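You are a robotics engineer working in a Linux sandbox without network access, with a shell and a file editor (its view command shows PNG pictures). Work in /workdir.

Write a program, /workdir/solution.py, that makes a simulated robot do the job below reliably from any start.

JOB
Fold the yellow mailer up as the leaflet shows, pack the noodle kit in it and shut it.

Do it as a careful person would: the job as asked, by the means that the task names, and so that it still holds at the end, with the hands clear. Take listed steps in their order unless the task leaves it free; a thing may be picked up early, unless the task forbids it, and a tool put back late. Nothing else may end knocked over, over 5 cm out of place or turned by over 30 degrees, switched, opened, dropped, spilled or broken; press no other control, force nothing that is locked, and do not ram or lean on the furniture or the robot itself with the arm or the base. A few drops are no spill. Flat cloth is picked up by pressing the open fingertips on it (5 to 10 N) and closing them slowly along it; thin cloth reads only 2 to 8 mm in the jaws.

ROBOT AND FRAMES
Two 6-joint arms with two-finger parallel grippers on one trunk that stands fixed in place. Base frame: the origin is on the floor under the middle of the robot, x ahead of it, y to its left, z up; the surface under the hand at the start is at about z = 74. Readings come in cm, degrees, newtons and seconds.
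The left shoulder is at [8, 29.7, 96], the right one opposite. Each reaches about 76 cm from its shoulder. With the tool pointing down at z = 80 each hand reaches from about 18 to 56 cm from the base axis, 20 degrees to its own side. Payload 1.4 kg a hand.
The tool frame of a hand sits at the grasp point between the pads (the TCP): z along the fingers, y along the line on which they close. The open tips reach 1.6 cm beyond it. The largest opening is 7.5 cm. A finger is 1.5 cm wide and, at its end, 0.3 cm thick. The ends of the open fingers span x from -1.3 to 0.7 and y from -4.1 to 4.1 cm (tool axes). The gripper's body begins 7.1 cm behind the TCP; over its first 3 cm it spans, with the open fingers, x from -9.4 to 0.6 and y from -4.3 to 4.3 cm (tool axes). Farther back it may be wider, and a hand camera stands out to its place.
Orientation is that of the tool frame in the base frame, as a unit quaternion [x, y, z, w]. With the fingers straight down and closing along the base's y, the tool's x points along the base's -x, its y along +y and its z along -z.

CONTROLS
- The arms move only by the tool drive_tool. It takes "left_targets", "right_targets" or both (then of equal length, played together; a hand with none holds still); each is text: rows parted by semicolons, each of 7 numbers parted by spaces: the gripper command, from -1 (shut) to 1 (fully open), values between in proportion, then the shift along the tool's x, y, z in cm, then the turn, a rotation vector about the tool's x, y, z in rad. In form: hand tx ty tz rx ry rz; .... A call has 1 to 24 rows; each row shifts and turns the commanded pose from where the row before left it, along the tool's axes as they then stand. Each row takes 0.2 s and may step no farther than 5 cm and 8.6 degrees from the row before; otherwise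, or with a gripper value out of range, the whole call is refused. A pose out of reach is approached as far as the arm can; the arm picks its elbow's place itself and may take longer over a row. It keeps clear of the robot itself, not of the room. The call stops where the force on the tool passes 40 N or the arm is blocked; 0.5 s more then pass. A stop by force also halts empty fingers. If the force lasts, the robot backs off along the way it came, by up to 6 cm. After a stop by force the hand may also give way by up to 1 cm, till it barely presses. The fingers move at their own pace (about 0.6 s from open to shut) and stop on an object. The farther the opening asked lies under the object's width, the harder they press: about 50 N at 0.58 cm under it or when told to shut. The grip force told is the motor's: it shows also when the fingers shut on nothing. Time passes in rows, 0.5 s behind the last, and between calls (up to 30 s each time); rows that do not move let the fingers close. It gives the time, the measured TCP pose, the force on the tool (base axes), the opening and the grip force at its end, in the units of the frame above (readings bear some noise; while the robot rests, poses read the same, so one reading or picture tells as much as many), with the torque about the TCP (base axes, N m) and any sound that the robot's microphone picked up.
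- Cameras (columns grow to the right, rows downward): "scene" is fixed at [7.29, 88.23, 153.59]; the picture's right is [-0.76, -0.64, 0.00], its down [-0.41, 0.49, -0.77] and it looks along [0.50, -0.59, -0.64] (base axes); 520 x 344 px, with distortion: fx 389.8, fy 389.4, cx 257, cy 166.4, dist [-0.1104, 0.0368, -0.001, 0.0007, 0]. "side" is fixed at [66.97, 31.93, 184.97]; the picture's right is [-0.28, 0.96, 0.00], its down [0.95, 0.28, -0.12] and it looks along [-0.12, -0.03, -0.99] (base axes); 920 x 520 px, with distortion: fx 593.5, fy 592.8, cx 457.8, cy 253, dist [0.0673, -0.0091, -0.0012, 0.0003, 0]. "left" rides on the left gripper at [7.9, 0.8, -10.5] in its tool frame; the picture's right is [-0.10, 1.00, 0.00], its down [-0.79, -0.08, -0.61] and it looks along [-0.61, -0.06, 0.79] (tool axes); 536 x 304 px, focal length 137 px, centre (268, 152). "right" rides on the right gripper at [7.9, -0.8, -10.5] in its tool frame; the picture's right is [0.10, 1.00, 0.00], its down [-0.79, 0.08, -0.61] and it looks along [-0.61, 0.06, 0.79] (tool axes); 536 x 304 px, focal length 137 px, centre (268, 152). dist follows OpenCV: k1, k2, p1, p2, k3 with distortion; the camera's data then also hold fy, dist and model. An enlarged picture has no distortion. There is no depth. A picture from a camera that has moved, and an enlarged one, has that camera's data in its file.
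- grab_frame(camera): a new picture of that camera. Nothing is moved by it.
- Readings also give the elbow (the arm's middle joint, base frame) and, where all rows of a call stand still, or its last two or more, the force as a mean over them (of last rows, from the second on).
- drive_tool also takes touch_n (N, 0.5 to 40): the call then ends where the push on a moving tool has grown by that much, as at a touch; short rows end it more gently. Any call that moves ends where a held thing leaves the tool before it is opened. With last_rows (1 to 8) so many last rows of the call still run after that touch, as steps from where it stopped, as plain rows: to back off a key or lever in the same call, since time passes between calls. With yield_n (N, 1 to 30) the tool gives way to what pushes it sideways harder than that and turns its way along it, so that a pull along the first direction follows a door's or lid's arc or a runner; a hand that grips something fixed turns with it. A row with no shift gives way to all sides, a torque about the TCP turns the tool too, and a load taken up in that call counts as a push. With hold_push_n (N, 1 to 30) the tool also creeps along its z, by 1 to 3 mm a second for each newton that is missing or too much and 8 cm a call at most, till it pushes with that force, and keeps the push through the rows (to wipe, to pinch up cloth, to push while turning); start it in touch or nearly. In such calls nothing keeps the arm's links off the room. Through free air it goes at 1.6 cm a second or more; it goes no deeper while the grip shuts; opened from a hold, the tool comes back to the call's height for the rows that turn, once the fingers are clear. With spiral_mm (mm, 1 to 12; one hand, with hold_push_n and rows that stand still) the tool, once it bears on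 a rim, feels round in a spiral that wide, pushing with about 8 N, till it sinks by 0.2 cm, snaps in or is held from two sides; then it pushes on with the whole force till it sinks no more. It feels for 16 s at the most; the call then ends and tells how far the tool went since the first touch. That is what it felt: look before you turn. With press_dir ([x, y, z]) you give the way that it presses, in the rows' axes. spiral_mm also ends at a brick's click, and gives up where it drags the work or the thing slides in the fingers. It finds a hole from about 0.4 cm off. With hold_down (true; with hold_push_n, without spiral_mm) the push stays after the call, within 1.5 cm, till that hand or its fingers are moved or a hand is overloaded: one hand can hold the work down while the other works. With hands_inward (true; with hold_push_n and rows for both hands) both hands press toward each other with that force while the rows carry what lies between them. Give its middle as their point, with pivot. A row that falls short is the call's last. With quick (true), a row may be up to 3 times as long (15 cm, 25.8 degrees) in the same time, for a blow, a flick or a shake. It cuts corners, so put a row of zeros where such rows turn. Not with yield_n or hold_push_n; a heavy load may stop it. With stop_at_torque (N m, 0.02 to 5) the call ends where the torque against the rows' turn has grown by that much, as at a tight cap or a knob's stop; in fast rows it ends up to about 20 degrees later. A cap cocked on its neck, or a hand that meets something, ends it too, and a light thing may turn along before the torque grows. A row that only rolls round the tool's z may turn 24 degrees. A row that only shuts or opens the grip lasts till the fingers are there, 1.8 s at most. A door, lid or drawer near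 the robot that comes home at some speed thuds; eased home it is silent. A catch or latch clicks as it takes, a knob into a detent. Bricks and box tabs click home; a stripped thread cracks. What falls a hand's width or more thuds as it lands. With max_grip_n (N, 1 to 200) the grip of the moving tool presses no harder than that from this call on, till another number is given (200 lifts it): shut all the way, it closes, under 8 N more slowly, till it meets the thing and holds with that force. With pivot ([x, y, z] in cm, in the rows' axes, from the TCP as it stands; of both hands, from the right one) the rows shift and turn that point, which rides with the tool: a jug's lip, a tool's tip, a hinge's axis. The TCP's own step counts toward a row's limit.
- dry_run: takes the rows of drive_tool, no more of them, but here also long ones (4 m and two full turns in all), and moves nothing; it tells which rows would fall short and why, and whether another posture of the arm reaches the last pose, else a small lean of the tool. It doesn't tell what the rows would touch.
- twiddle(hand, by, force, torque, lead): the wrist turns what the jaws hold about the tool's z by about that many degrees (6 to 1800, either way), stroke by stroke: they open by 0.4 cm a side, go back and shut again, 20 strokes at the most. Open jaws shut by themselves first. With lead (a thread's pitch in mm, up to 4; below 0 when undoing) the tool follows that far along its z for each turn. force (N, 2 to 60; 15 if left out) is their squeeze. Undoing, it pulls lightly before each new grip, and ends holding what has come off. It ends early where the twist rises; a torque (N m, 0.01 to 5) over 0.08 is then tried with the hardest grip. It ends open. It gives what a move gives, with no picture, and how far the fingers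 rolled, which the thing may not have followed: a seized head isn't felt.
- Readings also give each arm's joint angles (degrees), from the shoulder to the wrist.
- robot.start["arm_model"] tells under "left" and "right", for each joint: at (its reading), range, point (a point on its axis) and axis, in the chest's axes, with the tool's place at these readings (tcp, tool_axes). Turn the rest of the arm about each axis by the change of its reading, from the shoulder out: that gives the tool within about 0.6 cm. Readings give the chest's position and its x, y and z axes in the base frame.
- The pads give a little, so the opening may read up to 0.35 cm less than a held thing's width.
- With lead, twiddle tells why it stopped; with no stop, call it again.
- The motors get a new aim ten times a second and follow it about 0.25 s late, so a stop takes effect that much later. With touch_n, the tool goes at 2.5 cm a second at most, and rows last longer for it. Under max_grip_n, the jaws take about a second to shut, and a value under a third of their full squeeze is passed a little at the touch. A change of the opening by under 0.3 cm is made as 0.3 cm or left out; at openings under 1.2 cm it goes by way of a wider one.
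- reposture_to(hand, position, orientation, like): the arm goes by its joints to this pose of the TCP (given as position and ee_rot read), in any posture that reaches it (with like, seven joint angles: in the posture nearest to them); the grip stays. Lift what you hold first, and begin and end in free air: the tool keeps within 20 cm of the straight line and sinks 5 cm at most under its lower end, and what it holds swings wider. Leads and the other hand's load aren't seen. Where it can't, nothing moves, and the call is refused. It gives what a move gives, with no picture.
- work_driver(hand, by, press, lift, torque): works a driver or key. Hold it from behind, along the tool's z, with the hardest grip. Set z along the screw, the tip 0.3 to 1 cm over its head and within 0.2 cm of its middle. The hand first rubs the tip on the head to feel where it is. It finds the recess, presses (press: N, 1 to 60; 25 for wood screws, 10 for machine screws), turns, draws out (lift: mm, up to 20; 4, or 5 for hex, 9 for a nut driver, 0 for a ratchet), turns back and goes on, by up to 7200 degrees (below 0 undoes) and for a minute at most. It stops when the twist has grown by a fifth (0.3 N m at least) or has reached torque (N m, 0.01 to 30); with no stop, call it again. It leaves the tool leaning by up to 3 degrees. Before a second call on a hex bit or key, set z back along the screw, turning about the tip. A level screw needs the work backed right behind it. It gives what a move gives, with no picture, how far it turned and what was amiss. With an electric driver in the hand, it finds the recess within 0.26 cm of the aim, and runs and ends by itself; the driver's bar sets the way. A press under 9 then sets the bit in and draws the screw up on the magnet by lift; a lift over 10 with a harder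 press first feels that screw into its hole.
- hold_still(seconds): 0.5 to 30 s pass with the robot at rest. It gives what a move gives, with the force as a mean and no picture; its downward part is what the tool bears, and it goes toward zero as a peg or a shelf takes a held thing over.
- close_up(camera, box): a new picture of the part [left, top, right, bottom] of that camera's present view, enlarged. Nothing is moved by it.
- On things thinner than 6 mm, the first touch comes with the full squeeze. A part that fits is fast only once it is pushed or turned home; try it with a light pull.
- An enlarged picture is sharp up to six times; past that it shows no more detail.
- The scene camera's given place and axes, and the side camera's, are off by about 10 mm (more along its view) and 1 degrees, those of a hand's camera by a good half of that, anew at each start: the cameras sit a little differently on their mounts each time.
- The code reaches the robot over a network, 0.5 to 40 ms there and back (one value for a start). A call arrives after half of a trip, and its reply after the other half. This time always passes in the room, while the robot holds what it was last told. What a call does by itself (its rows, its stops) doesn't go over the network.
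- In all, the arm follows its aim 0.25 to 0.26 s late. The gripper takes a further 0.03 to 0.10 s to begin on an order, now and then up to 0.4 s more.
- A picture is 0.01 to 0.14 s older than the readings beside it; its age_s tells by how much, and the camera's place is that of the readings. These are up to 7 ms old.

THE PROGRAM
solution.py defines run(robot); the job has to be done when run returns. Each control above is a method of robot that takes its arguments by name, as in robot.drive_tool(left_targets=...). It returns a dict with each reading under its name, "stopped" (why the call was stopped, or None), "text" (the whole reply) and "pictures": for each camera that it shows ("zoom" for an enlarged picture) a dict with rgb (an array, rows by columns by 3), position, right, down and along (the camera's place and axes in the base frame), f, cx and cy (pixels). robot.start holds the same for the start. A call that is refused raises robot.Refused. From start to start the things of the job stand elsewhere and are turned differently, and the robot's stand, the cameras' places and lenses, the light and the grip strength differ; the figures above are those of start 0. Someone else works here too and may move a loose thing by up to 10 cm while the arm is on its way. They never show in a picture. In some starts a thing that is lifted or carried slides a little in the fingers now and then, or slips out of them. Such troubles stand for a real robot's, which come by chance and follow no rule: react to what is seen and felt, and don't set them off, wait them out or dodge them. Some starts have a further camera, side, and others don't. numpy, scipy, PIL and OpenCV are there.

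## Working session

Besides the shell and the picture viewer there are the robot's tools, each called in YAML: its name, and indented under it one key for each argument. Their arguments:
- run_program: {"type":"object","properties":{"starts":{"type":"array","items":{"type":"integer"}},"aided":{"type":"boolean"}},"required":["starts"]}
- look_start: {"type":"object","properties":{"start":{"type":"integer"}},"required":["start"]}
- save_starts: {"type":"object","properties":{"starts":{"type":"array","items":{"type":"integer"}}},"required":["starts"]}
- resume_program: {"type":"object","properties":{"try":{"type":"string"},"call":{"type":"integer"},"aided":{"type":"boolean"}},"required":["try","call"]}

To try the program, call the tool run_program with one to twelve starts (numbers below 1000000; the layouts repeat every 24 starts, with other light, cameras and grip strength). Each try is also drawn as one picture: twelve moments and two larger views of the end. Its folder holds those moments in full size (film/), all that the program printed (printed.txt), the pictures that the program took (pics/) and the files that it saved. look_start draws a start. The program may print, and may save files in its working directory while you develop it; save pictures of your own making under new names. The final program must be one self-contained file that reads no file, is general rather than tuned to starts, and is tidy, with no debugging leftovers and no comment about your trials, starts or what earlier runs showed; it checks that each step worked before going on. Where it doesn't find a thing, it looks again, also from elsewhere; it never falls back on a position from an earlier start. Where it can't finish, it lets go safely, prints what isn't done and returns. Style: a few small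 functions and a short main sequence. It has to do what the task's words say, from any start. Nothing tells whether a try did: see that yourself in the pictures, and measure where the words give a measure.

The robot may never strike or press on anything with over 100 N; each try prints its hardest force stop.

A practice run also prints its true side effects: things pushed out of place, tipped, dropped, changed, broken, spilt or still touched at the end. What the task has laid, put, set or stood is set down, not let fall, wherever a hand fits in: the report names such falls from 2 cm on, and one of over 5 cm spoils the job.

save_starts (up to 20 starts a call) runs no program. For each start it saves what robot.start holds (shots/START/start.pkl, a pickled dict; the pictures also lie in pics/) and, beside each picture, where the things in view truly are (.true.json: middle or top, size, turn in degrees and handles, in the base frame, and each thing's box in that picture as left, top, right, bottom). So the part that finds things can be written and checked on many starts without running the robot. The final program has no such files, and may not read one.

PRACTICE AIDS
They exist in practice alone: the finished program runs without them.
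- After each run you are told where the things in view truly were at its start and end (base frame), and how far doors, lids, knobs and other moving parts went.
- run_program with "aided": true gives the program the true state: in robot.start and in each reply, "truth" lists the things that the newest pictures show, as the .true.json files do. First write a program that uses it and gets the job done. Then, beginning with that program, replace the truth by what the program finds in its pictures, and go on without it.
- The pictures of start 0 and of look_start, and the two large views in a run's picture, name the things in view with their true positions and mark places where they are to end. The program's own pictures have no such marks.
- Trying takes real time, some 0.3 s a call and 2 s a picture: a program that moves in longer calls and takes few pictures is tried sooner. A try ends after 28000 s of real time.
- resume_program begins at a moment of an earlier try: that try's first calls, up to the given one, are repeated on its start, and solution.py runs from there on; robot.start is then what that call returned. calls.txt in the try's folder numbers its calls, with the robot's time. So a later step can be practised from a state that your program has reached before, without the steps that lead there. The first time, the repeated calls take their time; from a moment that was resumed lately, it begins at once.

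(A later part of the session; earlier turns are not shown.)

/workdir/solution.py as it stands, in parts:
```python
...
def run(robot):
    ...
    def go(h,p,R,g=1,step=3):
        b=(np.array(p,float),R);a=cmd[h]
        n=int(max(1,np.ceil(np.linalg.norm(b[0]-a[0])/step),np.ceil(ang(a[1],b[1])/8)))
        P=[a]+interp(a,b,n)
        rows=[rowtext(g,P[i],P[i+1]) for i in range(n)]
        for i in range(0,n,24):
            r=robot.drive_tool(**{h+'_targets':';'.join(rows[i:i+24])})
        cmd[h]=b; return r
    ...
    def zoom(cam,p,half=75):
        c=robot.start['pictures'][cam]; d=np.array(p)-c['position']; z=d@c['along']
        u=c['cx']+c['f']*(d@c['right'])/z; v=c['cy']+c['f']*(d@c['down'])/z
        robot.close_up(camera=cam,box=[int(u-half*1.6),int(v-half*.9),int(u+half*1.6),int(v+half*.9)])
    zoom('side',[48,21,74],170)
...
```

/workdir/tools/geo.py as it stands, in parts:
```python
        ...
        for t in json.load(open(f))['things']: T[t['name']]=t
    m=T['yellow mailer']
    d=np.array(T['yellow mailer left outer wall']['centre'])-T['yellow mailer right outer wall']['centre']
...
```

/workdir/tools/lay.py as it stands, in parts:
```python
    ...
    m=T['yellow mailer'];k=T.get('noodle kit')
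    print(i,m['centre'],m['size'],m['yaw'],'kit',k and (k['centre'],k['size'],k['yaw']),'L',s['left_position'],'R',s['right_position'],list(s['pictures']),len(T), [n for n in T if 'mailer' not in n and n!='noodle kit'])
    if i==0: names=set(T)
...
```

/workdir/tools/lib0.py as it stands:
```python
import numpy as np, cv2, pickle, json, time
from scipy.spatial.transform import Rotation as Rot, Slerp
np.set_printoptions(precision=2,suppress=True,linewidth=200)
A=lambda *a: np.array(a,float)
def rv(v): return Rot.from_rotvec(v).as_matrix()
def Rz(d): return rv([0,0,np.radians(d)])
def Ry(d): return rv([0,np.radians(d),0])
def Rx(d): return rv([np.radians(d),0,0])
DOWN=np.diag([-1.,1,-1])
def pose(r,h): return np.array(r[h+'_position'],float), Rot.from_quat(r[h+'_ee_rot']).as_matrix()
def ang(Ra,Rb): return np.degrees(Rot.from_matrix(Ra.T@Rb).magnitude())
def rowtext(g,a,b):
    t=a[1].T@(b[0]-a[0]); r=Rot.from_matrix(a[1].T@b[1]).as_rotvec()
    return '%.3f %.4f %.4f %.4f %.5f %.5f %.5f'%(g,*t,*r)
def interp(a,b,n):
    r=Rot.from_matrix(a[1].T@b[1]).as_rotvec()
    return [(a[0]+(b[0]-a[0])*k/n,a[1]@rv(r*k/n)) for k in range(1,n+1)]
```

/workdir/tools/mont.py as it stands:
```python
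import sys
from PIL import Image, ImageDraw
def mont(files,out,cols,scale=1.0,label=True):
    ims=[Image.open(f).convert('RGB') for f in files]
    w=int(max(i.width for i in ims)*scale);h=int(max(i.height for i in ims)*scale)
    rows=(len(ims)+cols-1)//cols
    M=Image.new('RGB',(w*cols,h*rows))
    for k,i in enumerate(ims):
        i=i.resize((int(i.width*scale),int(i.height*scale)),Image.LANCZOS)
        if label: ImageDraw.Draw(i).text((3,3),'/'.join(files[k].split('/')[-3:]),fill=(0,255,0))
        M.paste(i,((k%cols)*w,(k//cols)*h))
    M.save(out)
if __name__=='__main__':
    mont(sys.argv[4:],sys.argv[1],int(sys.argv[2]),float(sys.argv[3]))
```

View /workdir/v/a.png

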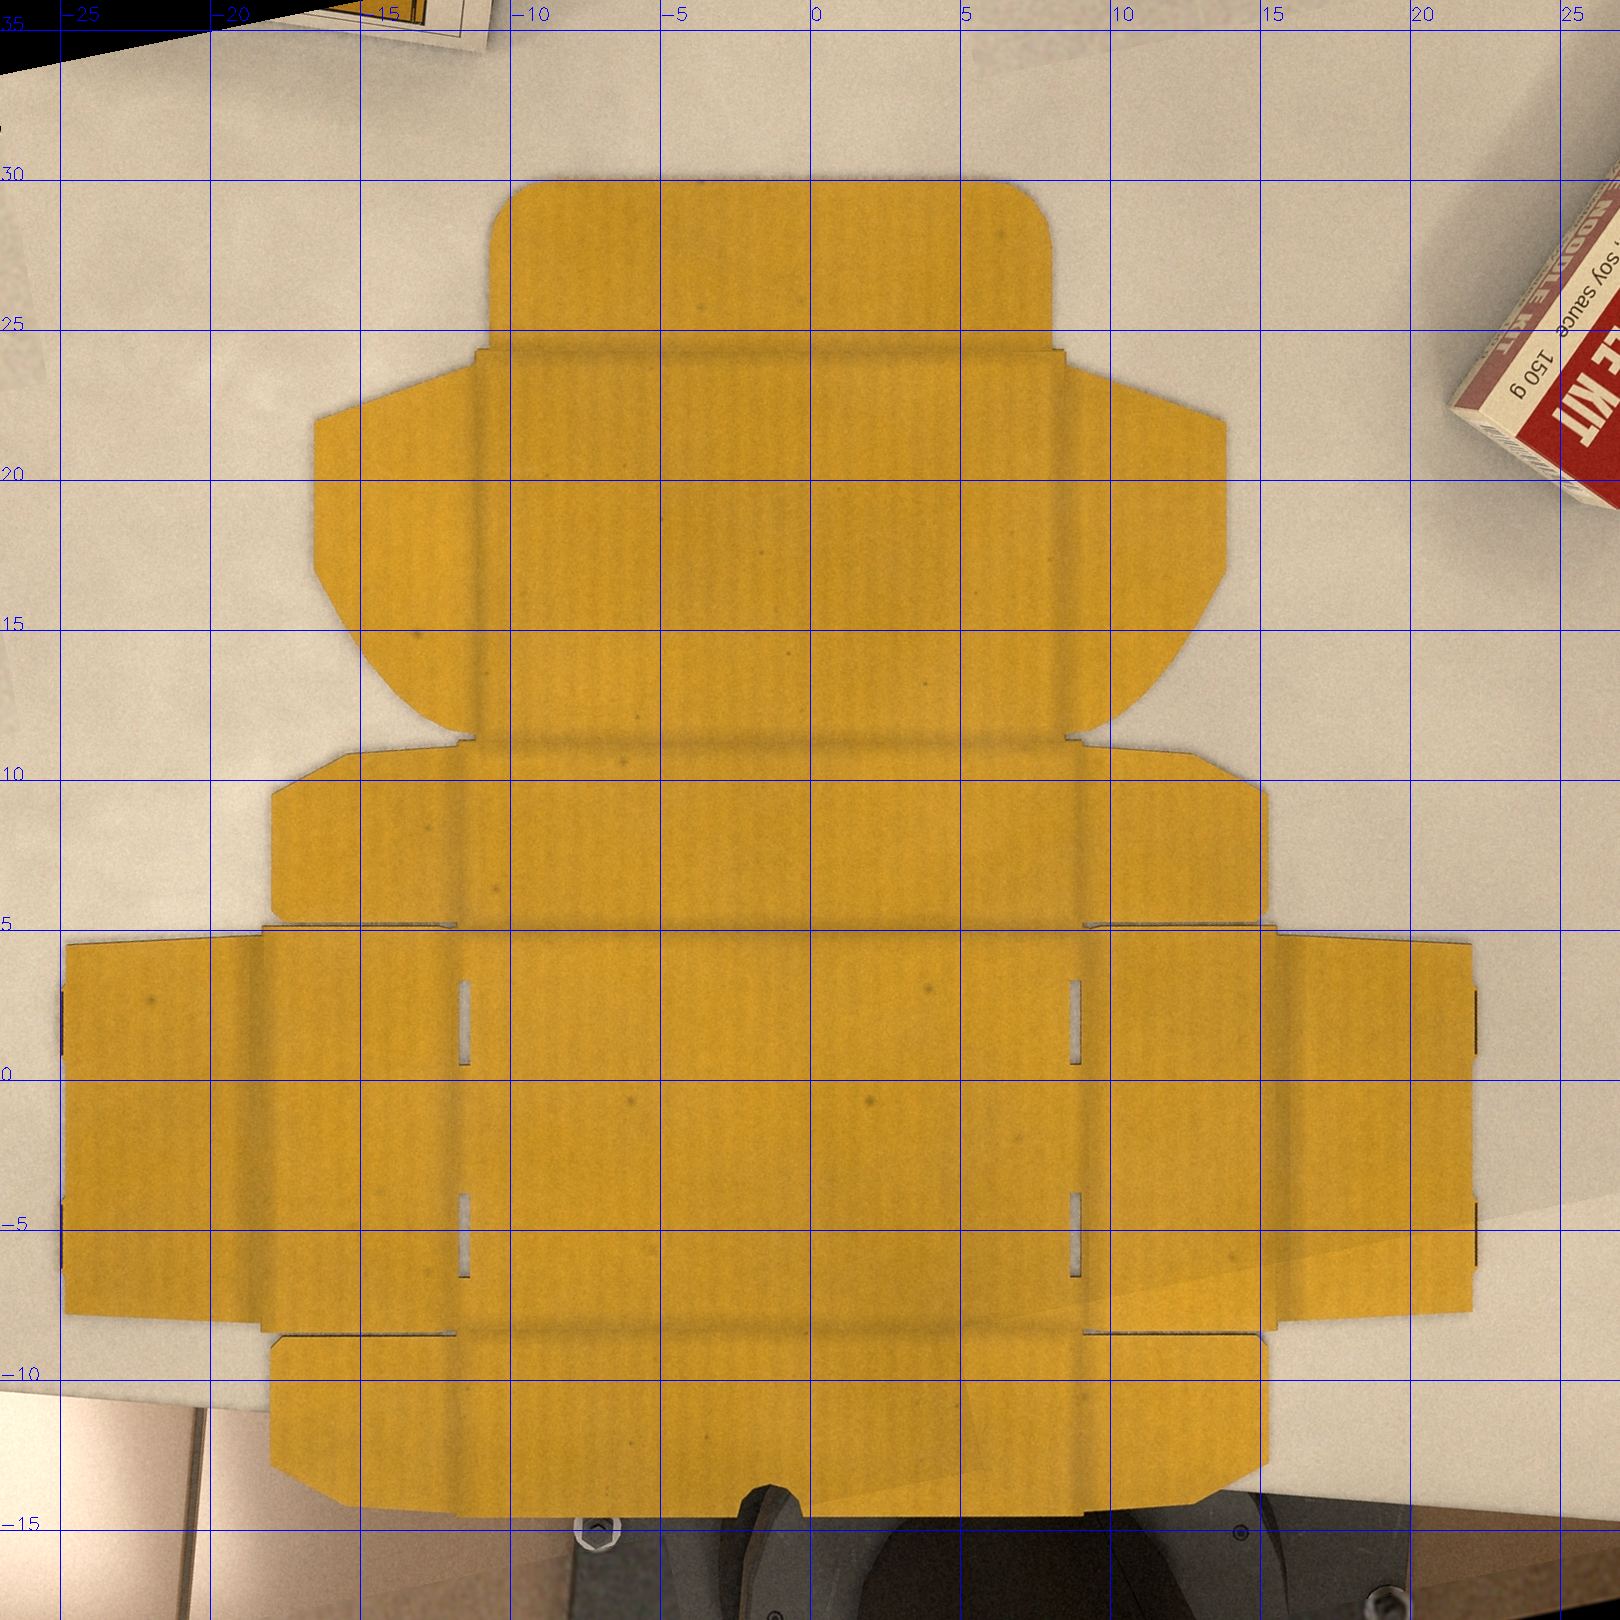

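```bash
cd /workdir; cat > tools/lib1.py <<'E'
def nrm(v): return v/np.linalg.norm(v)
def tool(z,x):
    z=nrm(np.array(z,float));x=np.array(x,float);x=nrm(x-z*(x@z));return np.stack([x,np.cross(z,x),z],1)
TIP=A(0,0,1.6)
class Dev:
    def __init__(s,robot):
        s.robot=robot;s.r=robot.start;s.cmd={h:pose(s.r,h) for h in('left','right')}
        s.g={h:(1 if s.r[h+'_gripper_width']>4 else -1) for h in s.cmd};s.n=0;s.T={}
        s.note(s.r)
    def note(s,r):
        for t in r.get('truth',[]) or []: s.T[t['name'].replace('yellow mailer ','')]=t
    def call(s,name,**k):
        r=getattr(s.robot,name)(**k);s.n+=1
        if 'left_position' in r: s.r=r
        s.note(r);return r
    def sync(s,h): s.cmd[h]=pose(s.r,h)
    def tip(s,h): p,R=pose(s.r,h);return p+R@TIP
    def frame(s):
        m=s.T['yellow mailer'];return A(m['centre'][0],m['centre'][1],74),Rz(m['yaw'])
    def W(s,*p): o,R=s.frame();return o+R@A(*p)
    def D(s,*p): return s.frame()[1]@A(*p)
    def M(s,p): o,R=s.frame();return R.T@(p-o)
    def expand(s,h,wps,step):
        out=[];a=s.cmd[h]
        for w in wps:
            b=(w[0]-w[1]@TIP,w[1])
            n=int(max(1,np.ceil(np.linalg.norm(b[0]-a[0])/step),np.ceil(ang(a[1],b[1])/8)))
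            out+=interp(a,b,n);a=b
        return out
    def move(s,step=3,g=None,quiet=False,tag='',**k):
        P={h:s.expand(h,k.pop(h),step) for h in('left','right') if h in k}
        if g is not None:
            for h in P: s.g[h]=g[h] if isinstance(g,dict) else g
        n=max(len(v) for v in P.values())
        for h in P: P[h]=[s.cmd[h]]+P[h]+[P[h][-1]]*(n-len(P[h]))
        for i in range(0,n,24):
            j=min(n,i+24)
            r=s.call('drive_tool',**{h+'_targets':';'.join(rowtext(s.g[h],P[h][q],P[h][q+1]) for q in range(i,j)) for h in P},**k)
            for h in P: s.cmd[h]=P[h][j]
            if r['stopped']:
                for h in P: s.sync(h)
                break
        if not quiet:
            for h in P: s.show(h,tag)
        return r
    def show(s,h,tag=''):
        r=s.r;p,R=pose(r,h);c=s.cmd[h]
        extra=[l for l in r['text'].split('\n') if not l.startswith(('time','left_','right_','chest','left joints','right joints'))]
        print(f"#{s.n} {tag} {h[0]} tipM",s.M(s.tip(h)),'err',s.frame()[1].T@(s.tip(h)-c[0]-c[1]@TIP),'F',s.frame()[1].T@A(*r[h+'_ft_force']),'w',r[h+'_gripper_width'],r['stopped'] or '',*extra)
    def zoom(s,cam,p,half=75):
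        c=s.robot.start['pictures'][cam] if cam in s.robot.start.get('pictures',{}) else s.cams[cam]
        d=np.array(p)-c['position']; z=d@c['along']
        u=c['cx']+c['f']*(d@c['right'])/z; v=c['cy']+c['f']*(d@c['down'])/z;half=half*c['f']/z
        return s.call('close_up',camera=cam,box=[int(u-half*1.6),int(v-half*.9),int(u+half*1.6),int(v+half*.9)])
    def look(s,cam='scene',tag=''):
        r=s.call('grab_frame',camera=cam)
        s.angles(tag,r);return r
    def angles(s,tag,r):
        m=s.T['yellow mailer']
        ab=lambda n:''.join(w[0] for w in n.replace('yellow mailer ','').split()).upper()
        print(f'#{s.n}',tag,'M',m['centre'],m['yaw'],m['tilt'],' '.join(f"{ab(t['name'])}={t['now']:.0f}" for t in sorted(r['truth'],key=lambda t:t['name']) if 'now' in t))
E
cat > exp.py <<'E'
def run(robot):
    d=Dev(robot)
    RL=tool(d.D(0.3,0.1,-1),[-1,0.6,0]); RR=tool([0,0,-1],d.D(0,-1,0))
    d.move(left=[(d.W(-4,0,10),RL)],right=[(d.W(25,0,10),RR)],g=-1)
    d.move(left=[(d.W(-4,0,2),RL)],right=[(d.W(25,0,2),RR)])
    for z in np.arange(1,-1.6,-.4):
        d.move(left=[(d.W(-4,0,z),RL)],right=[(d.W(25,0,z),RR)])
    d.call('close_up',camera='right',box=[200,100,340,200])
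    d.move(right=[(d.W(25,0,-0.6),RR)])
    for x in np.arange(24.5,21.9,-.5):
        d.move(right=[(d.W(x,0,-0.6),RR)])
    d.call('close_up',camera='right',box=[200,100,340,200])
    for a in range(0,100,10):
        t=np.radians(a)
        d.move(right=[(d.W(10.6+11.6*np.cos(t),0,11.6*np.sin(t)),RR)],step=.5)
        d.look()
    d.move(right=[(d.W(25,0,14),RR)])
    d.look()
    d.call('hold_still',seconds=5)
    d.look()
E
cat tools/lib0.py tools/lib1.py exp.py > solution.py
```

```text
(no output)
```

run_program:
  starts: [10]
  aided: true

```text
start 10: the program ran to its end; ended at 35 s after 42 calls; force stops 0; side effects: kit is still touched; picture: runs/005_start10/film.png
truly, at the start (base frame, cm): yellow mailer middle [37.1, 2.7, 74.1], turned -106.0 degrees; noodle kit middle [67.0, -23.2, 75.9], turned 130.0 degrees; yellow mailer inside top [37.5, 2.6, 74.2], turned -106.0 degrees; yellow mailer right inner wall middle [31.6, -16.9, 74.1], turned to 0.0 degrees (shut 90.0, open 0.0); yellow mailer right wall top middle [32.5, -13.7, 74.1], turned to 0.0 degrees (shut 90.0, open 0.0); yellow mailer right back ear middle [42.7, -12.7, 74.1], turned to 0.0 degrees (shut 90.0, open 0.0); yellow mailer right outer wall middle [33.4, -10.5, 74.1], turned to 0.0 degrees (shut 90.0, open 0.0); yellow mailer left front ear middle [31.5, 18.1, 74.1], turned to -0.0 degrees (shut 90.0, open 0.0); yellow mailer front wall middle [27.8, 5.3, 74.1], turned to 0.0 degrees (shut 90.0, open 0.0); yellow mailer left outer wall middle [40.8, 15.9, 74.1], turned to 0.0 degrees (shut 90.0, open 0.0); yellow mailer left wall top middle [41.7, 19.1, 74.1], turned to 0.0 degrees (shut 90.0, open 0.0); yellow mailer right lid wing middle [52.6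, -14.3, 74.1], turned to 0.0 degrees (shut 90.0, open 0.0); yellow mailer left inner wall middle [42.6, 22.3, 74.1], turned to 0.0 degrees (shut 90.0, open 0.0); yellow mailer right front ear middle [24.3, -7.5, 74.1], turned to -0.0 degrees (shut 90.0, open 0.0); yellow mailer left back ear middle [49.9, 12.9, 74.1], turned to 0.0 degrees (shut 90.0, open 0.0); yellow mailer back wall middle [46.4, 0.1, 74.1], turned to -0.0 degrees (shut 90.0, open 0.0)
truly, at the end (base frame, cm): yellow mailer middle [37.1, 2.7, 74.1], turned -106.0 degrees; noodle kit middle [67.0, -23.2, 75.9], turned 130.0 degrees; yellow mailer inside top [37.4, 2.5, 74.2], turned -106.0 degrees; yellow mailer left outer wall middle [40.8, 15.8, 74.1], turned to 0.0 degrees (shut 90.0, open 0.0); yellow mailer back wall middle [46.4, 0.0, 74.1], turned to 0.0 degrees (shut 90.0, open 0.0); yellow mailer front wall middle [27.7, 5.3, 74.1], turned to 0.0 degrees (shut 90.0, open 0.0); yellow mailer left wall top middle [41.7, 19.0, 74.1], turned to -0.0 degrees (shut 90.0, open 0.0); yellow mailer left back ear middle [49.9, 12.9, 74.1], turned to 0.0 degrees (shut 90.0, open 0.0); yellow mailer left front ear middle [31.5, 18.0, 74.1], turned to 0.0 degrees (shut 90.0, open 0.0); yellow mailer left inner wall middle [42.6, 22.2, 74.1], turned to -0.0 degrees (shut 90.0, open 0.0); yellow mailer right inner wall middle [31.5, -16.9, 74.1], turned to -0.0 degrees (shut 90.0, open 0.0); yellow mailer right wall top middle [32.4, -13.7, 74.1], turned to -0.0 degrees (shut 90.0, open 0.0); yellow mailer right outer wall middle [33.3, -10.5, 74.1], turned to 0.0 degrees (shut 90.0, open 0.0); yellow mailer lid middle [55.6, -2.6, 74.1], turned to -0.0 degrees (shut 90.0, open 0.0); yellow mailer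 left lid wing middle [59.1, 9.0, 74.1], turned to 0.0 degrees (shut 90.0, open 0.0); yellow mailer right back ear middle [42.6, -12.7, 74.1], turned to 0.0 degrees (shut 90.0, open 0.0)
truly, parts that move: yellow mailer right inner wall turns from 90 (shut) to 0 (open) degrees: 0 at the start, 0 to 0 on the way, -0 at the end; yellow mailer right wall top turns from 90 (shut) to 0 (open) degrees: 0 at the start, 0 to 0 on the way, -0 at the end; yellow mailer right back ear turns from 90 (shut) to 0 (open) degrees: 0 at the start, 0 to 0 on the way, 0 at the end; yellow mailer right outer wall turns from 90 (shut) to 0 (open) degrees: 0 at the start, 0 to 0 on the way, 0 at the end; yellow mailer left front ear turns from 90 (shut) to 0 (open) degrees: -0 at the start, -0 to -0 on the way, 0 at the end; yellow mailer front wall turns from 90 (shut) to 0 (open) degrees: 0 at the start, 0 to 0 on the way, 0 at the end; yellow mailer left outer wall turns from 90 (shut) to 0 (open) degrees: 0 at the start, 0 to 0 on the way, 0 at the end; yellow mailer left wall top turns from 90 (shut) to 0 (open) degrees: 0 at the start, 0 to 0 on the way, -0 at the end
r [ 1.71 -0.12  0.35] F [ 5.71  2.57 15.2 ] w 0.0 
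#16  r tipM [24.65 -0.14 -0.24] err [ 2.15 -0.14  0.36] F [ 7.04  1.92 13.4 ] w 0.0 
#17  r tipM [24.59 -0.15 -0.29] err [ 2.59 -0.15  0.31] F [ 7.55  3.41 15.2 ] w 0.0 
#19  r tipM [23.07 -0.27 -0.06] err [ 0.87 -0.27 -0.06] F [0.44 1.37 0.8 ] w 0.0 
#20  M [37.1, 2.7, 74.1] -106.0 0 BW=0 FW=0 LBE=0 LFE=0 LIW=-0 LOW=0 LWT=-0 L=-0 RBE=0 RFE=0 RIW=-0 ROW=0 RWT=-0
#21  r tipM [22.26  0.05  1.83] err [ 0.23  0.05 -0.18] F [ 1.2  -0.91 -0.1 ] w 0.0 
#22  M [37.1, 2.7, 74.1] -106.0 0 BW=0 FW=0 LBE=0 LFE=0 LIW=-0 LOW=0 LWT=-0 L=-0 RBE=0 RFE=0 RIW=-0 ROW=0 RWT=-0
#23  r tipM [21.73  0.03  3.83] err [ 0.23  0.03 -0.14] F [-0.16 -0.15 -0.5 ] w 0.0 
#24  M [37.1, 2.7, 74.1] -106.0 0 BW=0 FW=0 LBE=0 LFE=0 LIW=-0 LOW=0 LWT=-0 L=-0 RBE=0 RFE=0 RIW=-0 ROW=0 RWT=-0
#25  r tipM [20.85  0.05  5.53] err [ 0.2   0.05 -0.27] F [-0.1  0.7 -0.7] w 0.0 
#26  M [37.1, 2.7, 74.1] -106.0 0 BW=0 FW=0 LBE=0 LFE=0 LIW=-0 LOW=0 LWT=-0 L=-0 RBE=0 RFE=0 RIW=-0 ROW=0 RWT=-0
#27  r tipM [19.69  0.05  7.24] err [ 0.2   0.05 -0.22] F [ 0.44 -0.08 -0.4 ] w 0.0 
#28  M [37.1, 2.7, 74.1] -106.0 0 BW=0 FW=0 LBE=0 LFE=0 LIW=-0 LOW=0 LWT=-0 L=-0 RBE=0 RFE=0 RIW=-0 ROW=0 RWT=-0
#29  r tipM [18.17  0.19  8.83] err [ 0.11  0.19 -0.06] F [ 1.37 -0.44 -0.6 ] w 0.0 
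#30  M [37.1, 2.7, 74.1] -106.0 0 BW=0 FW=0 LBE=0 LFE=0 LIW=-0 LOW=0 LWT=-0 L=-0 RBE=0 RFE=0 RIW=-0 ROW=0 RWT=-0
#31  r tipM [16.5   0.12 10.08] err [0.1  0.12 0.03] F [ 0.99 -0.55 -0.1 ] w 0.0 
#32  M [37.1, 2.7, 74.1] -106.0 0 BW=0 FW=0 LBE=0 LFE=0 LIW=-0 LOW=0 LWT=-0 L=-0 RBE=0 RFE=0 RIW=-0 ROW=0 RWT=-0
#33  r tipM [14.63  0.13 10.8 ] err [ 0.06  0.13 -0.1 ] F [ 1.32 -0.25  0.2 ] w 0.0 
#34  M [37.1, 2.7, 74.1] -106.0 0 BW=0 FW=0 LBE=0 LFE=0 LIW=-0 LOW=0 LWT=-0 L=-0 RBE=0 RFE=0 RIW=-0 ROW=0 RWT=-0
#35  r tipM [12.58  0.1  11.44] err [-0.04  0.1   0.02] F [ 1.32 -0.25  0.2 ] w 0.0 
#36  M [37.1, 2.7, 74.1] -106.0 0 BW=0 FW=0 LBE=0 LFE=0 LIW=-0 LOW=0 LWT=-0 L=-0 RBE=0 RFE=0 RIW=-0 ROW=0 RWT=-0
#37  r tipM [10.68  0.04 11.6 ] err [0.08 0.04 0.  ] F [ 0.29  0.08 -0.3 ] w 0.0 
#38  M [37.1, 2.7, 74.1] -106.0 0 BW=0 FW=0 LBE=0 LFE=0 LIW=-0 LOW=0 LWT=-0 L=-0 RBE=0 RFE=0 RIW=-0 ROW=0 RWT=-0
#39  r tipM [24.91  0.17 13.95] err [-0.09  0.17 -0.05] F [-0.34  0.11  0.3 ] w 0.0 
#40  M [37.1, 2.7, 74.1] -106.0 0 BW=0 FW=0 LBE=0 LFE=0 LIW=-0 LLW=0 LOW=0 LWT=-0 L=-0 RBE=0 RIW=-0 ROW=0 RWT=-0
#42  M [37.1, 2.7, 74.1] -106.0 0 BW=0 FW=0 LBE=0 LFE=0 LIW=-0 LLW=0 LOW=0 LWT=-0 L=-0 RBE=0 RIW=-0 ROW=0 RWT=-0
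```

```bash
cd /workdir; D=$(ls -d runs/* | tail -1); cat $D/printed.txt; ls $D/pics | grep png | tr '\n' ' '
```

```text
#1  l tipM [-3.9  -0.05 10.06] err [ 0.1  -0.05  0.06] F [ 0.87 -1.21 -0.7 ] w 0.0 
#1  r tipM [25.09 -0.01 10.02] err [ 0.09 -0.01  0.02] F [-0.76  0.82 -0.2 ] w 0.0 
#2  l tipM [-3.99  0.14  2.29] err [0.01 0.14 0.29] F [0.52 0.36 0.2 ] w 0.0 
#2  r tipM [24.99  0.07  2.46] err [-0.01  0.07  0.46] F [0.07 0.85 0.5 ] w 0.0 
#3  l tipM [-3.95  0.17  1.2 ] err [0.05 0.17 0.2 ] F [0.1  0.03 0.3 ] w 0.0 
#3  r tipM [25.01 -0.05  1.26] err [ 0.01 -0.05  0.26] F [-0.47  0.91  0.7 ] w 0.0 
#4  l tipM [-3.94  0.14  0.81] err [0.06 0.14 0.21] F [-0.32 -0.71  0.8 ] w 0.0 
#4  r tipM [25.01 -0.04  0.85] err [ 0.01 -0.04  0.25] F [0.36 0.21 0.1 ] w 0.0 
#5  l tipM [-3.92  0.05  0.57] err [0.08 0.05 0.37] F [0.11 1.07 3.6 ] w 0.0 
#5  r tipM [25.08  0.02  0.41] err [0.08 0.02 0.21] F [0.16 0.88 1.1 ] w 0.0 
#6  l tipM [-3.86 -0.01  0.46] err [ 0.14 -0.01  0.66] F [-1.02 -0.08 11.4 ] w 0.0 
#6  r tipM [25.02  0.   -0.05] err [0.02 0.   0.15] F [ 0.7  -0.63  1.1 ] w 0.0 
#7  l tipM [-3.83 -0.04  0.36] err [ 0.17 -0.04  0.96] F [-2.86  0.53 17.8 ] w 0.0 
#7  r tipM [25.06  0.01 -0.19] err [0.06 0.01 0.41] F [-0.25  2.32 15.1 ] w 0.0 
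#8  l tipM [-3.84 -0.06  0.25] err [ 0.16 -0.06  1.25] F [-4.07  0.39 24.5 ] w 0.0 
#8  r tipM [25.11 -0.16 -0.33] err [ 0.11 -0.16  0.67] F [ 0.26  2.36 24.5 ] w 0.0 
#9  l tipM [-3.88 -0.27  0.08] err [ 0.12 -0.27  1.48] F [-5.04 -0.2  30.1 ] w 0.0 
#9  r tipM [25.18 -0.4  -0.52] err [ 0.18 -0.4   0.88] F [ 0.3   4.04 30.5 ] w 0.0 
#11  r tipM [24.99 -0.04 -0.18] err [-0.01 -0.04  0.42] F [-0.28  3.15 15.9 ] w 0.0 
#12  r tipM [24.89 -0.07 -0.2 ] err [ 0.39 -0.07  0.4 ] F [ 1.43  2.28 17.6 ] w 0.0 
#13  r tipM [24.8  -0.11 -0.21] err [ 0.8  -0.11  0.39] F [ 3.05  3.16 15.2 ] w 0.0 
#14  r tipM [24.75 -0.12 -0.24] err [ 1.25 -0.12  0.36] F [ 3.68  2.41 17.3 ] w 0.0 
#15  r tipM [24.71 -0.12 -0.25] err [ 1.71 -0.12  0.35] F [ 5.71  2.57 15.2 ] w 0.0 
#16  r tipM [24.65 -0.14 -0.24] err [ 2.15 -0.14  0.36] F [ 7.04  1.92 13.4 ] w 0.0 
#17  r tipM [24.59 -0.15 -0.29] err [ 2.59 -0.15  0.31] F [ 7.55  3.41 15.2 ] w 0.0 
#19  r tipM [23.07 -0.27 -0.06] err [ 0.87 -0.27 -0.06] F [0.44 1.37 0.8 ] w 0.0 
#20  M [37.1, 2.7, 74.1] -106.0 0 BW=0 FW=0 LBE=0 LFE=0 LIW=-0 LOW=0 LWT=-0 L=-0 RBE=0 RFE=0 RIW=-0 ROW=0 RWT=-0
#21  r tipM [22.26  0.05  1.83] err [ 0.23  0.05 -0.18] F [ 1.2  -0.91 -0.1 ] w 0.0 
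#22  M [37.1, 2.7, 74.1] -106.0 0 BW=0 FW=0 LBE=0 LFE=0 LIW=-0 LOW=0 LWT=-0 L=-0 RBE=0 RFE=0 RIW=-0 ROW=0 RWT=-0
#23  r tipM [21.73  0.03  3.83] err [ 0.23  0.03 -0.14] F [-0.16 -0.15 -0.5 ] w 0.0 
#24  M [37.1, 2.7, 74.1] -106.0 0 BW=0 FW=0 LBE=0 LFE=0 LIW=-0 LOW=0 LWT=-0 L=-0 RBE=0 RFE=0 RIW=-0 ROW=0 RWT=-0
#25  r tipM [20.85  0.05  5.53] err [ 0.2   0.05 -0.27] F [-0.1  0.7 -0.7] w 0.0 
#26  M [37.1, 2.7, 74.1] -106.0 0 BW=0 FW=0 LBE=0 LFE=0 LIW=-0 LOW=0 LWT=-0 L=-0 RBE=0 RFE=0 RIW=-0 ROW=0 RWT=-0
#27  r tipM [19.69  0.05  7.24] err [ 0.2   0.05 -0.22] F [ 0.44 -0.08 -0.4 ] w 0.0 
#28  M [37.1, 2.7, 74.1] -106.0 0 BW=0 FW=0 LBE=0 LFE=0 LIW=-0 LOW=0 LWT=-0 L=-0 RBE=0 RFE=0 RIW=-0 ROW=0 RWT=-0
#29  r tipM [18.17  0.19  8.83] err [ 0.11  0.19 -0.06] F [ 1.37 -0.44 -0.6 ] w 0.0 
#30  M [37.1, 2.7, 74.1] -106.0 0 BW=0 FW=0 LBE=0 LFE=0 LIW=-0 LOW=0 LWT=-0 L=-0 RBE=0 RFE=0 RIW=-0 ROW=0 RWT=-0
#31  r tipM [16.5   0.12 10.08] err [0.1  0.12 0.03] F [ 0.99 -0.55 -0.1 ] w 0.0 
#32  M [37.1, 2.7, 74.1] -106.0 0 BW=0 FW=0 LBE=0 LFE=0 LIW=-0 LOW=0 LWT=-0 L=-0 RBE=0 RFE=0 RIW=-0 ROW=0 RWT=-0
#33  r tipM [14.63  0.13 10.8 ] err [ 0.06  0.13 -0.1 ] F [ 1.32 -0.25  0.2 ] w 0.0 
#34  M [37.1, 2.7, 74.1] -106.0 0 BW=0 FW=0 LBE=0 LFE=0 LIW=-0 LOW=0 LWT=-0 L=-0 RBE=0 RFE=0 RIW=-0 ROW=0 RWT=-0
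#35  r tipM [12.58  0.1  11.44] err [-0.04  0.1   0.02] F [ 1.32 -0.25  0.2 ] w 0.0 
#36  M [37.1, 2.7, 74.1] -106.0 0 BW=0 FW=0 LBE=0 LFE=0 LIW=-0 LOW=0 LWT=-0 L=-0 RBE=0 RFE=0 RIW=-0 ROW=0 RWT=-0
#37  r tipM [10.68  0.04 11.6 ] err [0.08 0.04 0.  ] F [ 0.29  0.08 -0.3 ] w 0.0 
#38  M [37.1, 2.7, 74.1] -106.0 0 BW=0 FW=0 LBE=0 LFE=0 LIW=-0 LOW=0 LWT=-0 L=-0 RBE=0 RFE=0 RIW=-0 ROW=0 RWT=-0
#39  r tipM [24.91  0.17 13.95] err [-0.09  0.17 -0.05] F [-0.34  0.11  0.3 ] w 0.0 
#40  M [37.1, 2.7, 74.1] -106.0 0 BW=0 FW=0 LBE=0 LFE=0 LIW=-0 LLW=0 LOW=0 LWT=-0 L=-0 RBE=0 RIW=-0 ROW=0 RWT=-0
#42  M [37.1, 2.7, 74.1] -106.0 0 BW=0 FW=0 LBE=0 LFE=0 LIW=-0 LLW=0 LOW=0 LWT=-0 L=-0 RBE=0 RIW=-0 ROW=0 RWT=-0
000_left.png 000_right.png 000_scene.png 000_side.png 011_zoom.png 020_zoom.png 022_scene.png 024_scene.png 026_scene.png 028_scene.png 030_scene.png 032_scene.png 034_scene.png 036_scene.png 038_scene.png 040_scene.png 042_scene.png 045_scene.png 
```

```bash
cd /workdir; P=runs/005_start10/pics; python3 tools/mont.py v/a.png 2 1.5 $P/011_zoom.png $P/020_zoom.png $P/022_scene.png $P/026_scene.png
```

```text
(no output)
```

View /workdir/v/a.png

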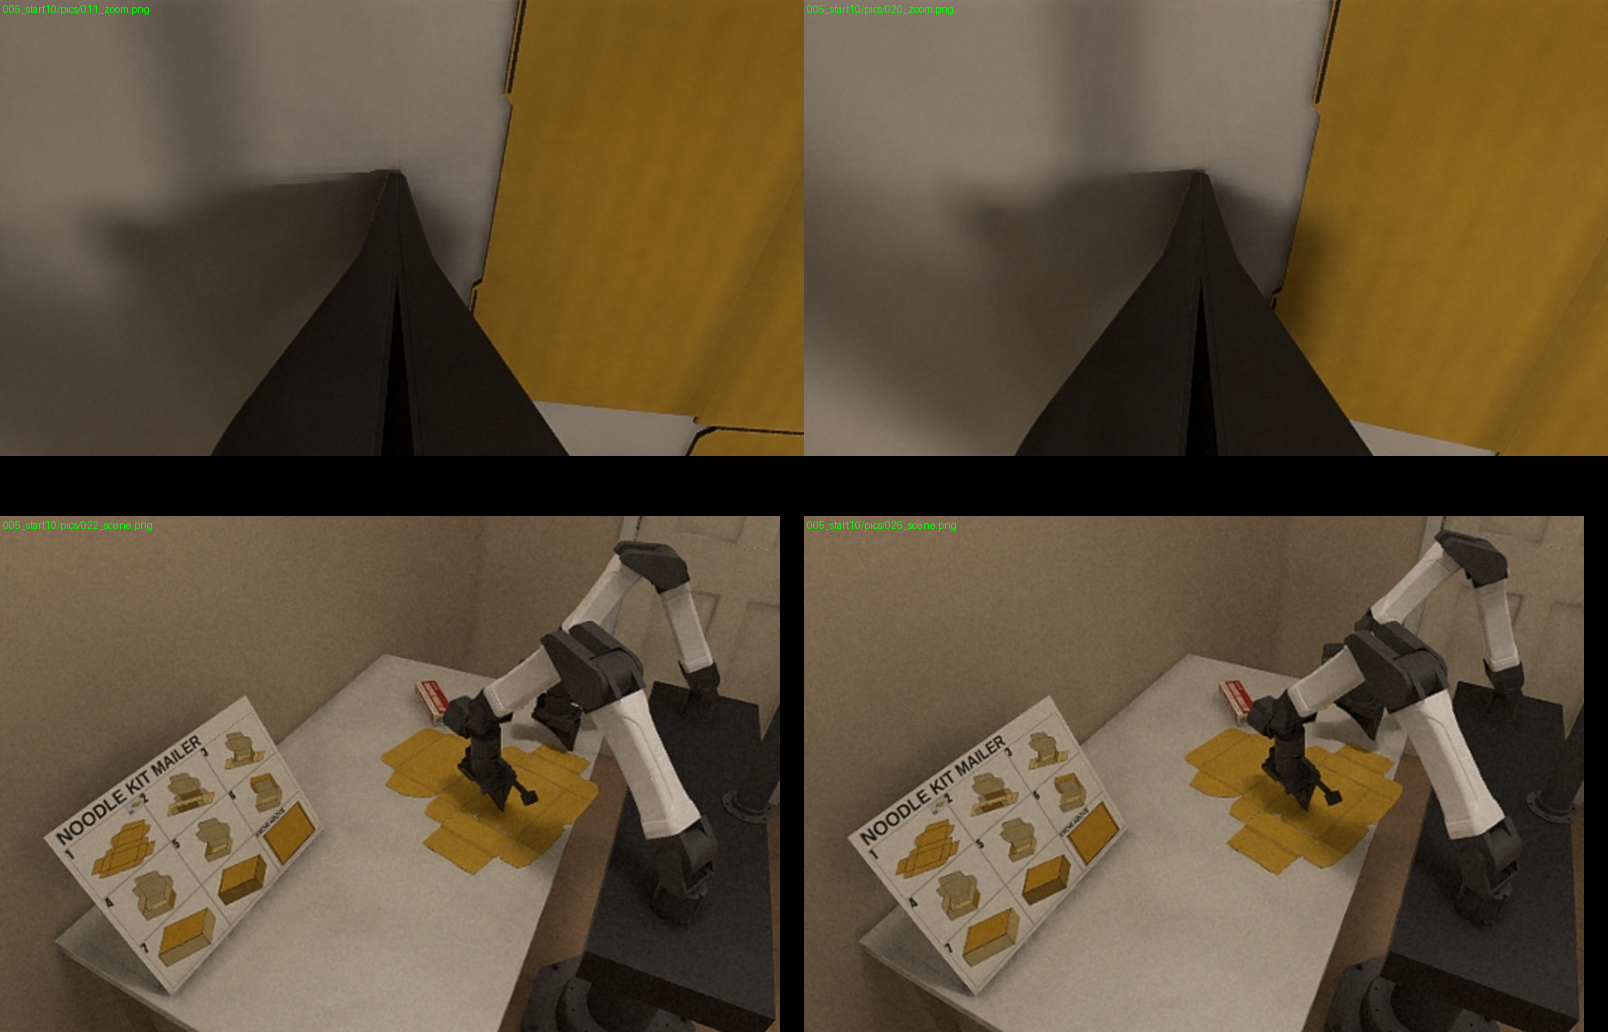

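```bash
cd /workdir; cat > exp.py <<'E'
def run(robot):
    d=Dev(robot)
    RL=tool(d.D(0.3,0.1,-1),[-1,0.6,0]); RR=tool([0,0,-1],d.D(0,-1,0))
    d.move(left=[(d.W(-4,0,10),RL)],right=[(d.W(25,0,10),RR)],g=-1)
    d.move(left=[(d.W(-4,0,2),RL)],right=[(d.W(25,0,2),RR)])
    d.move(left=[(d.W(-4,0,-.5),RL)],right=[(d.W(25,0,-.3),RR)],step=.5)
    for x in np.arange(24,20.4,-.5):
        d.move(right=[(d.W(x,0,-0.3),RR)])
    d.call('close_up',camera='right',box=[200,100,340,200])
    for a in range(0,100,10):
        t=np.radians(a)
        d.move(right=[(d.W(10.6+10.2*np.cos(t),0,(10.2+a/45)*np.sin(t)),RR)],step=.5)
        if a%20==10: d.look()
        if a==10: d.call('close_up',camera='right',box=[200,100,340,200])
    d.move(right=[(d.W(25,0,14),RR)])
    d.look()
    d.call('hold_still',seconds=5)
    d.look()
E
cat tools/lib0.py tools/lib1.py exp.py > solution.py
```

```text
(no output)
```

run_program:
  starts: [10]
  aided: true

```text
start 10: the program ran to its end; ended at 30 s after 32 calls; force stops 0; side effects: kit is still touched; picture: runs/006_start10/film.png
truly, at the start (base frame, cm): yellow mailer middle [37.1, 2.7, 74.1], turned -106.0 degrees; noodle kit middle [67.0, -23.2, 75.9], turned 130.0 degrees; yellow mailer inside top [37.5, 2.6, 74.2], turned -106.0 degrees; yellow mailer right inner wall middle [31.6, -16.9, 74.1], turned to 0.0 degrees (shut 90.0, open 0.0); yellow mailer right wall top middle [32.5, -13.7, 74.1], turned to 0.0 degrees (shut 90.0, open 0.0); yellow mailer right back ear middle [42.7, -12.7, 74.1], turned to 0.0 degrees (shut 90.0, open 0.0); yellow mailer right outer wall middle [33.4, -10.5, 74.1], turned to 0.0 degrees (shut 90.0, open 0.0); yellow mailer left front ear middle [31.5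, 18.1, 74.1], turned to -0.0 degrees (shut 90.0, open 0.0); yellow mailer front wall middle [27.8, 5.3, 74.1], turned to 0.0 degrees (shut 90.0, open 0.0); yellow mailer left outer wall middle [40.8, 15.9, 74.1], turned to 0.0 degrees (shut 90.0, open 0.0); yellow mailer left wall top middle [41.7, 19.1, 74.1], turned to 0.0 degrees (shut 90.0, open 0.0); yellow mailer right lid wing middle [52.6, -14.3, 74.1], turned to 0.0 degrees (shut 90.0, open 0.0); yellow mailer left inner wall middle [42.6, 22.3, 74.1], turned to 0.0 degrees (shut 90.0, open 0.0); yellow mailer right front ear middle [24.3, -7.5, 74.1], turned to -0.0 degrees (shut 90.0, open 0.0); yellow mailer left back ear middle [49.9, 12.9, 74.1], turned to 0.0 degrees (shut 90.0, open 0.0); yellow mailer back wall middle [46.4, 0.1, 74.1], turned to -0.0 degrees (shut 90.0, open 0.0)
truly, at the end (base frame, cm): yellow mailer middle [37.1, 2.7, 74.1], turned -106.0 degrees; noodle kit middle [67.0, -23.2, 75.9], turned 130.0 degrees; yellow mailer inside top [37.5, 2.6, 74.2], turned -106.0 degrees; yellow mailer left outer wall middle [40.8, 15.9, 74.1], turned to 0.0 degrees (shut 90.0, open 0.0); yellow mailer front wall middle [27.8, 5.3, 74.1], turned to 0.0 degrees (shut 90.0, open 0.0); yellow mailer back wall middle [46.4, 0.0, 74.1], turned to 0.0 degrees (shut 90.0, open 0.0); yellow mailer left wall top middle [41.7, 19.1, 74.1], turned to -0.0 degrees (shut 90.0, open 0.0); yellow mailer left back ear middle [49.9, 12.9, 74.1], turned to 0.0 degrees (shut 90.0, open 0.0); yellow mailer left front ear middle [31.5, 18.1, 74.1], turned to 0.0 degrees (shut 90.0, open 0.0); yellow mailer left inner wall middle [42.6, 22.2, 74.1], turned to -0.0 degrees (shut 90.0, open 0.0); yellow mailer right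 inner wall middle [31.6, -16.9, 74.1], turned to 0.2 degrees (shut 90.0, open 0.0); yellow mailer right wall top middle [32.4, -13.7, 74.1], turned to 0.1 degrees (shut 90.0, open 0.0); yellow mailer right outer wall middle [33.4, -10.5, 74.1], turned to 0.0 degrees (shut 90.0, open 0.0); yellow mailer lid middle [55.6, -2.6, 74.1], turned to -0.0 degrees (shut 90.0, open 0.0); yellow mailer left lid wing middle [59.2, 9.0, 74.1], turned to 0.0 degrees (shut 90.0, open 0.0); yellow mailer right back ear middle [42.6, -12.7, 74.1], turned to 0.0 degrees (shut 90.0, open 0.0)
truly, parts that move: yellow mailer right inner wall turns from 90 (shut) to 0 (open) degrees: 0 at the start, 0 to 0.2 on the way, 0.2 at the end; yellow mailer right wall top turns from 90 (shut) to 0 (open) degrees: 0 at the start, 0 to 0.1 on the way, 0.1 at the end; yellow mailer right back ear turns from 90 (shut) to 0 (open) degrees: 0 at the start, 0 to 0 on the way, 0 at the end; yellow mailer right outer wall turns from 90 (shut) to 0 (open) degrees: 0 at the start, 0 to 0 on the way, 0 at the end; yellow mailer left front ear turns from 90 (shut) to 0 (open) degrees: -0 at the start, -0 to -0 on the way, 0 at the end; yellow mailer front wall turns from 90 (shut) to 0 (open) degrees: 0 at the start, 0 to 0 on the way, 0 at the end; yellow mailer left outer wall turns from 90 (shut) to 0 (open) degrees: 0 at the start, 0 to 0 on the way, 0 at the end; yellow mailer left wall top turns from 90 (shut) to 0 (open) degrees: 0 at the start, 0 to 0 on the way, -0 at the end
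 0.17 -0.06  0.87] F [-2.38 -0.06 16.9 ] w 0.0 
#3  r tipM [24.96 -0.06 -0.12] err [-0.04 -0.06  0.18] F [-0.34  0.84  4.1 ] w 0.0 
#4  r tipM [24.67 -0.11 -0.12] err [ 0.67 -0.11  0.18] F [2.95 0.22 2.8 ] w 0.0 
#5  r tipM [24.46 -0.15 -0.12] err [ 0.96 -0.15  0.18] F [ 3.04 -0.07  3.1 ] w 0.0 
#6  r tipM [24.2  -0.18 -0.14] err [ 1.2  -0.18  0.16] F [ 3.79 -0.89  3.7 ] w 0.0 
#7  r tipM [24.14 -0.21 -0.17] err [ 1.64 -0.21  0.13] F [4.   0.21 5.1 ] w 0.0 
#8  r tipM [23.86 -0.24 -0.17] err [ 1.86 -0.24  0.13] F [4.64 0.5  5.8 ] w 0.0 
#9  r tipM [22.95 -0.37 -0.15] err [ 1.45 -0.37  0.15] F [ 4.52 -0.89  6.2 ] w 0.0 
#10  r tipM [22.57 -0.4  -0.14] err [ 1.57 -0.4   0.16] F [ 5.3  -0.35  3.  ] w 0.0 
#11  r tipM [22.55 -0.43 -0.15] err [ 2.05 -0.43  0.15] F [6.28 0.97 4.6 ] w 0.0 
#13  r tipM [22.58 -0.35 -0.08] err [ 1.78 -0.35 -0.08] F [ 3.86  0.69 -0.8 ] w 0.0 
#14  r tipM [21.   -0.2   1.65] err [ 0.36 -0.2  -0.16] F [-0.36  0.52 -1.4 ] w 0.0 
#15  M [37.1, 2.7, 74.1] -106.0 0 BW=0 FW=0 LBE=0 LFE=0 LIW=-0 LOW=0 LWT=-0 L=-0 RBE=0 RFE=0 RIW=0 ROW=0 RWT=0
#17  r tipM [20.39  0.06  3.55] err [ 0.2   0.06 -0.09] F [-0.89  0.58 -1.7 ] w 0.0 
#18  r tipM [19.56 -0.05  5.43] err [ 0.13 -0.05 -0.  ] F [ 0.74  1.04 -0.3 ] w 0.0 
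#19  M [37.1, 2.7, 74.1] -106.0 0 BW=0 FW=0 LBE=0 LFE=0 LIW=-0 LOW=0 LWT=-0 L=-0 RBE=0 RFE=0 RIW=0 ROW=0 RWT=0
#20  r tipM [18.56  0.02  7.06] err [ 0.15  0.02 -0.07] F [-0.52 -0.36 -0.7 ] w 0.0 
#21  r tipM [17.24 -0.02  8.43] err [ 0.09 -0.02 -0.23] F [0.44 0.65 0.3 ] w 0.0 
#22  M [37.1, 2.7, 74.1] -106.0 0 BW=0 FW=0 LBE=0 LFE=0 LIW=-0 LOW=0 LWT=-0 L=-0 RBE=0 RFE=0 RIW=0 ROW=0 RWT=0
#23  r tipM [15.81 -0.04  9.88] err [ 0.11 -0.04 -0.11] F [1.33 0.8  0.4 ] w 0.0 
#24  r tipM [14.25  0.17 10.95] err [ 0.16  0.17 -0.1 ] F [ 1.07 -0.84  0.6 ] w 0.0 
#25  M [37.1, 2.7, 74.1] -106.0 0 BW=0 FW=0 LBE=0 LFE=0 LIW=-0 LOW=0 LWT=-0 L=-0 RBE=0 RFE=0 RIW=0 ROW=0 RWT=0
#26  r tipM [12.42  0.14 11.74] err [ 0.05  0.14 -0.06] F [ 1.03 -1.78 -1.4 ] w 0.0 
#27  r tipM [10.7   0.12 12.1 ] err [ 0.1   0.12 -0.1 ] F [ 1.   -0.23  0.1 ] w 0.0 
#28  M [37.1, 2.7, 74.1] -106.0 0 BW=0 FW=0 LBE=0 LFE=0 LIW=-0 LOW=0 LWT=-0 L=-0 RBE=0 RFE=0 RIW=0 ROW=0 RWT=0
#29  r tipM [24.89  0.01 13.66] err [-0.11  0.01 -0.34] F [-0.89  1.3  -0.4 ] w 0.0 
#30  M [37.1, 2.7, 74.1] -106.0 0 BW=0 FW=0 LBE=0 LFE=0 LIW=-0 LLW=0 LOW=0 LWT=-0 L=-0 RBE=0 RIW=0 ROW=0 RWT=0
#32  M [37.1, 2.7, 74.1] -106.0 0 BW=0 FW=0 LBE=0 LFE=0 LIW=-0 LLW=0 LOW=0 LWT=-0 L=-0 RBE=0 RIW=0 ROW=0 RWT=0
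```

```bash
cd /workdir; D=$(ls -d runs/* | tail -1); head -22 $D/printed.txt; python3 tools/mont.py v/a.png 3 1 $(ls $D/pics/*.png | grep -v 000_)
```

```text
#1  l tipM [-3.83 -0.03 10.08] err [ 0.17 -0.03  0.08] F [ 0.83 -1.43 -0.7 ] w 0.0 
#1  r tipM [25.11 -0.03 10.03] err [ 0.11 -0.03  0.03] F [-0.81  1.02 -0.3 ] w 0.0 
#2  l tipM [-3.98  0.11  2.25] err [0.02 0.11 0.25] F [-0.4  0.3  0.1] w 0.0 
#2  r tipM [24.95 -0.01  2.4 ] err [-0.05 -0.01  0.4 ] F [ 0.91 -0.26  0.1 ] w 0.0 
#3  l tipM [-3.83 -0.06  0.37] err [ 0.17 -0.06  0.87] F [-2.38 -0.06 16.9 ] w 0.0 
#3  r tipM [24.96 -0.06 -0.12] err [-0.04 -0.06  0.18] F [-0.34  0.84  4.1 ] w 0.0 
#4  r tipM [24.67 -0.11 -0.12] err [ 0.67 -0.11  0.18] F [2.95 0.22 2.8 ] w 0.0 
#5  r tipM [24.46 -0.15 -0.12] err [ 0.96 -0.15  0.18] F [ 3.04 -0.07  3.1 ] w 0.0 
#6  r tipM [24.2  -0.18 -0.14] err [ 1.2  -0.18  0.16] F [ 3.79 -0.89  3.7 ] w 0.0 
#7  r tipM [24.14 -0.21 -0.17] err [ 1.64 -0.21  0.13] F [4.   0.21 5.1 ] w 0.0 
#8  r tipM [23.86 -0.24 -0.17] err [ 1.86 -0.24  0.13] F [4.64 0.5  5.8 ] w 0.0 
#9  r tipM [22.95 -0.37 -0.15] err [ 1.45 -0.37  0.15] F [ 4.52 -0.89  6.2 ] w 0.0 
#10  r tipM [22.57 -0.4  -0.14] err [ 1.57 -0.4   0.16] F [ 5.3  -0.35  3.  ] w 0.0 
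#11  r tipM [22.55 -0.43 -0.15] err [ 2.05 -0.43  0.15] F [6.28 0.97 4.6 ] w 0.0 
#13  r tipM [22.58 -0.35 -0.08] err [ 1.78 -0.35 -0.08] F [ 3.86  0.69 -0.8 ] w 0.0 
#14  r tipM [21.   -0.2   1.65] err [ 0.36 -0.2  -0.16] F [-0.36  0.52 -1.4 ] w 0.0 
#15  M [37.1, 2.7, 74.1] -106.0 0 BW=0 FW=0 LBE=0 LFE=0 LIW=-0 LOW=0 LWT=-0 L=-0 RBE=0 RFE=0 RIW=0 ROW=0 RWT=0
#17  r tipM [20.39  0.06  3.55] err [ 0.2   0.06 -0.09] F [-0.89  0.58 -1.7 ] w 0.0 
#18  r tipM [19.56 -0.05  5.43] err [ 0.13 -0.05 -0.  ] F [ 0.74  1.04 -0.3 ] w 0.0 
#19  M [37.1, 2.7, 74.1] -106.0 0 BW=0 FW=0 LBE=0 LFE=0 LIW=-0 LOW=0 LWT=-0 L=-0 RBE=0 RFE=0 RIW=0 ROW=0 RWT=0
#20  r tipM [18.56  0.02  7.06] err [ 0.15  0.02 -0.07] F [-0.52 -0.36 -0.7 ] w 0.0 
#21  r tipM [17.24 -0.02  8.43] err [ 0.09 -0.02 -0.23] F [0.44 0.65 0.3 ] w 0.0 
```

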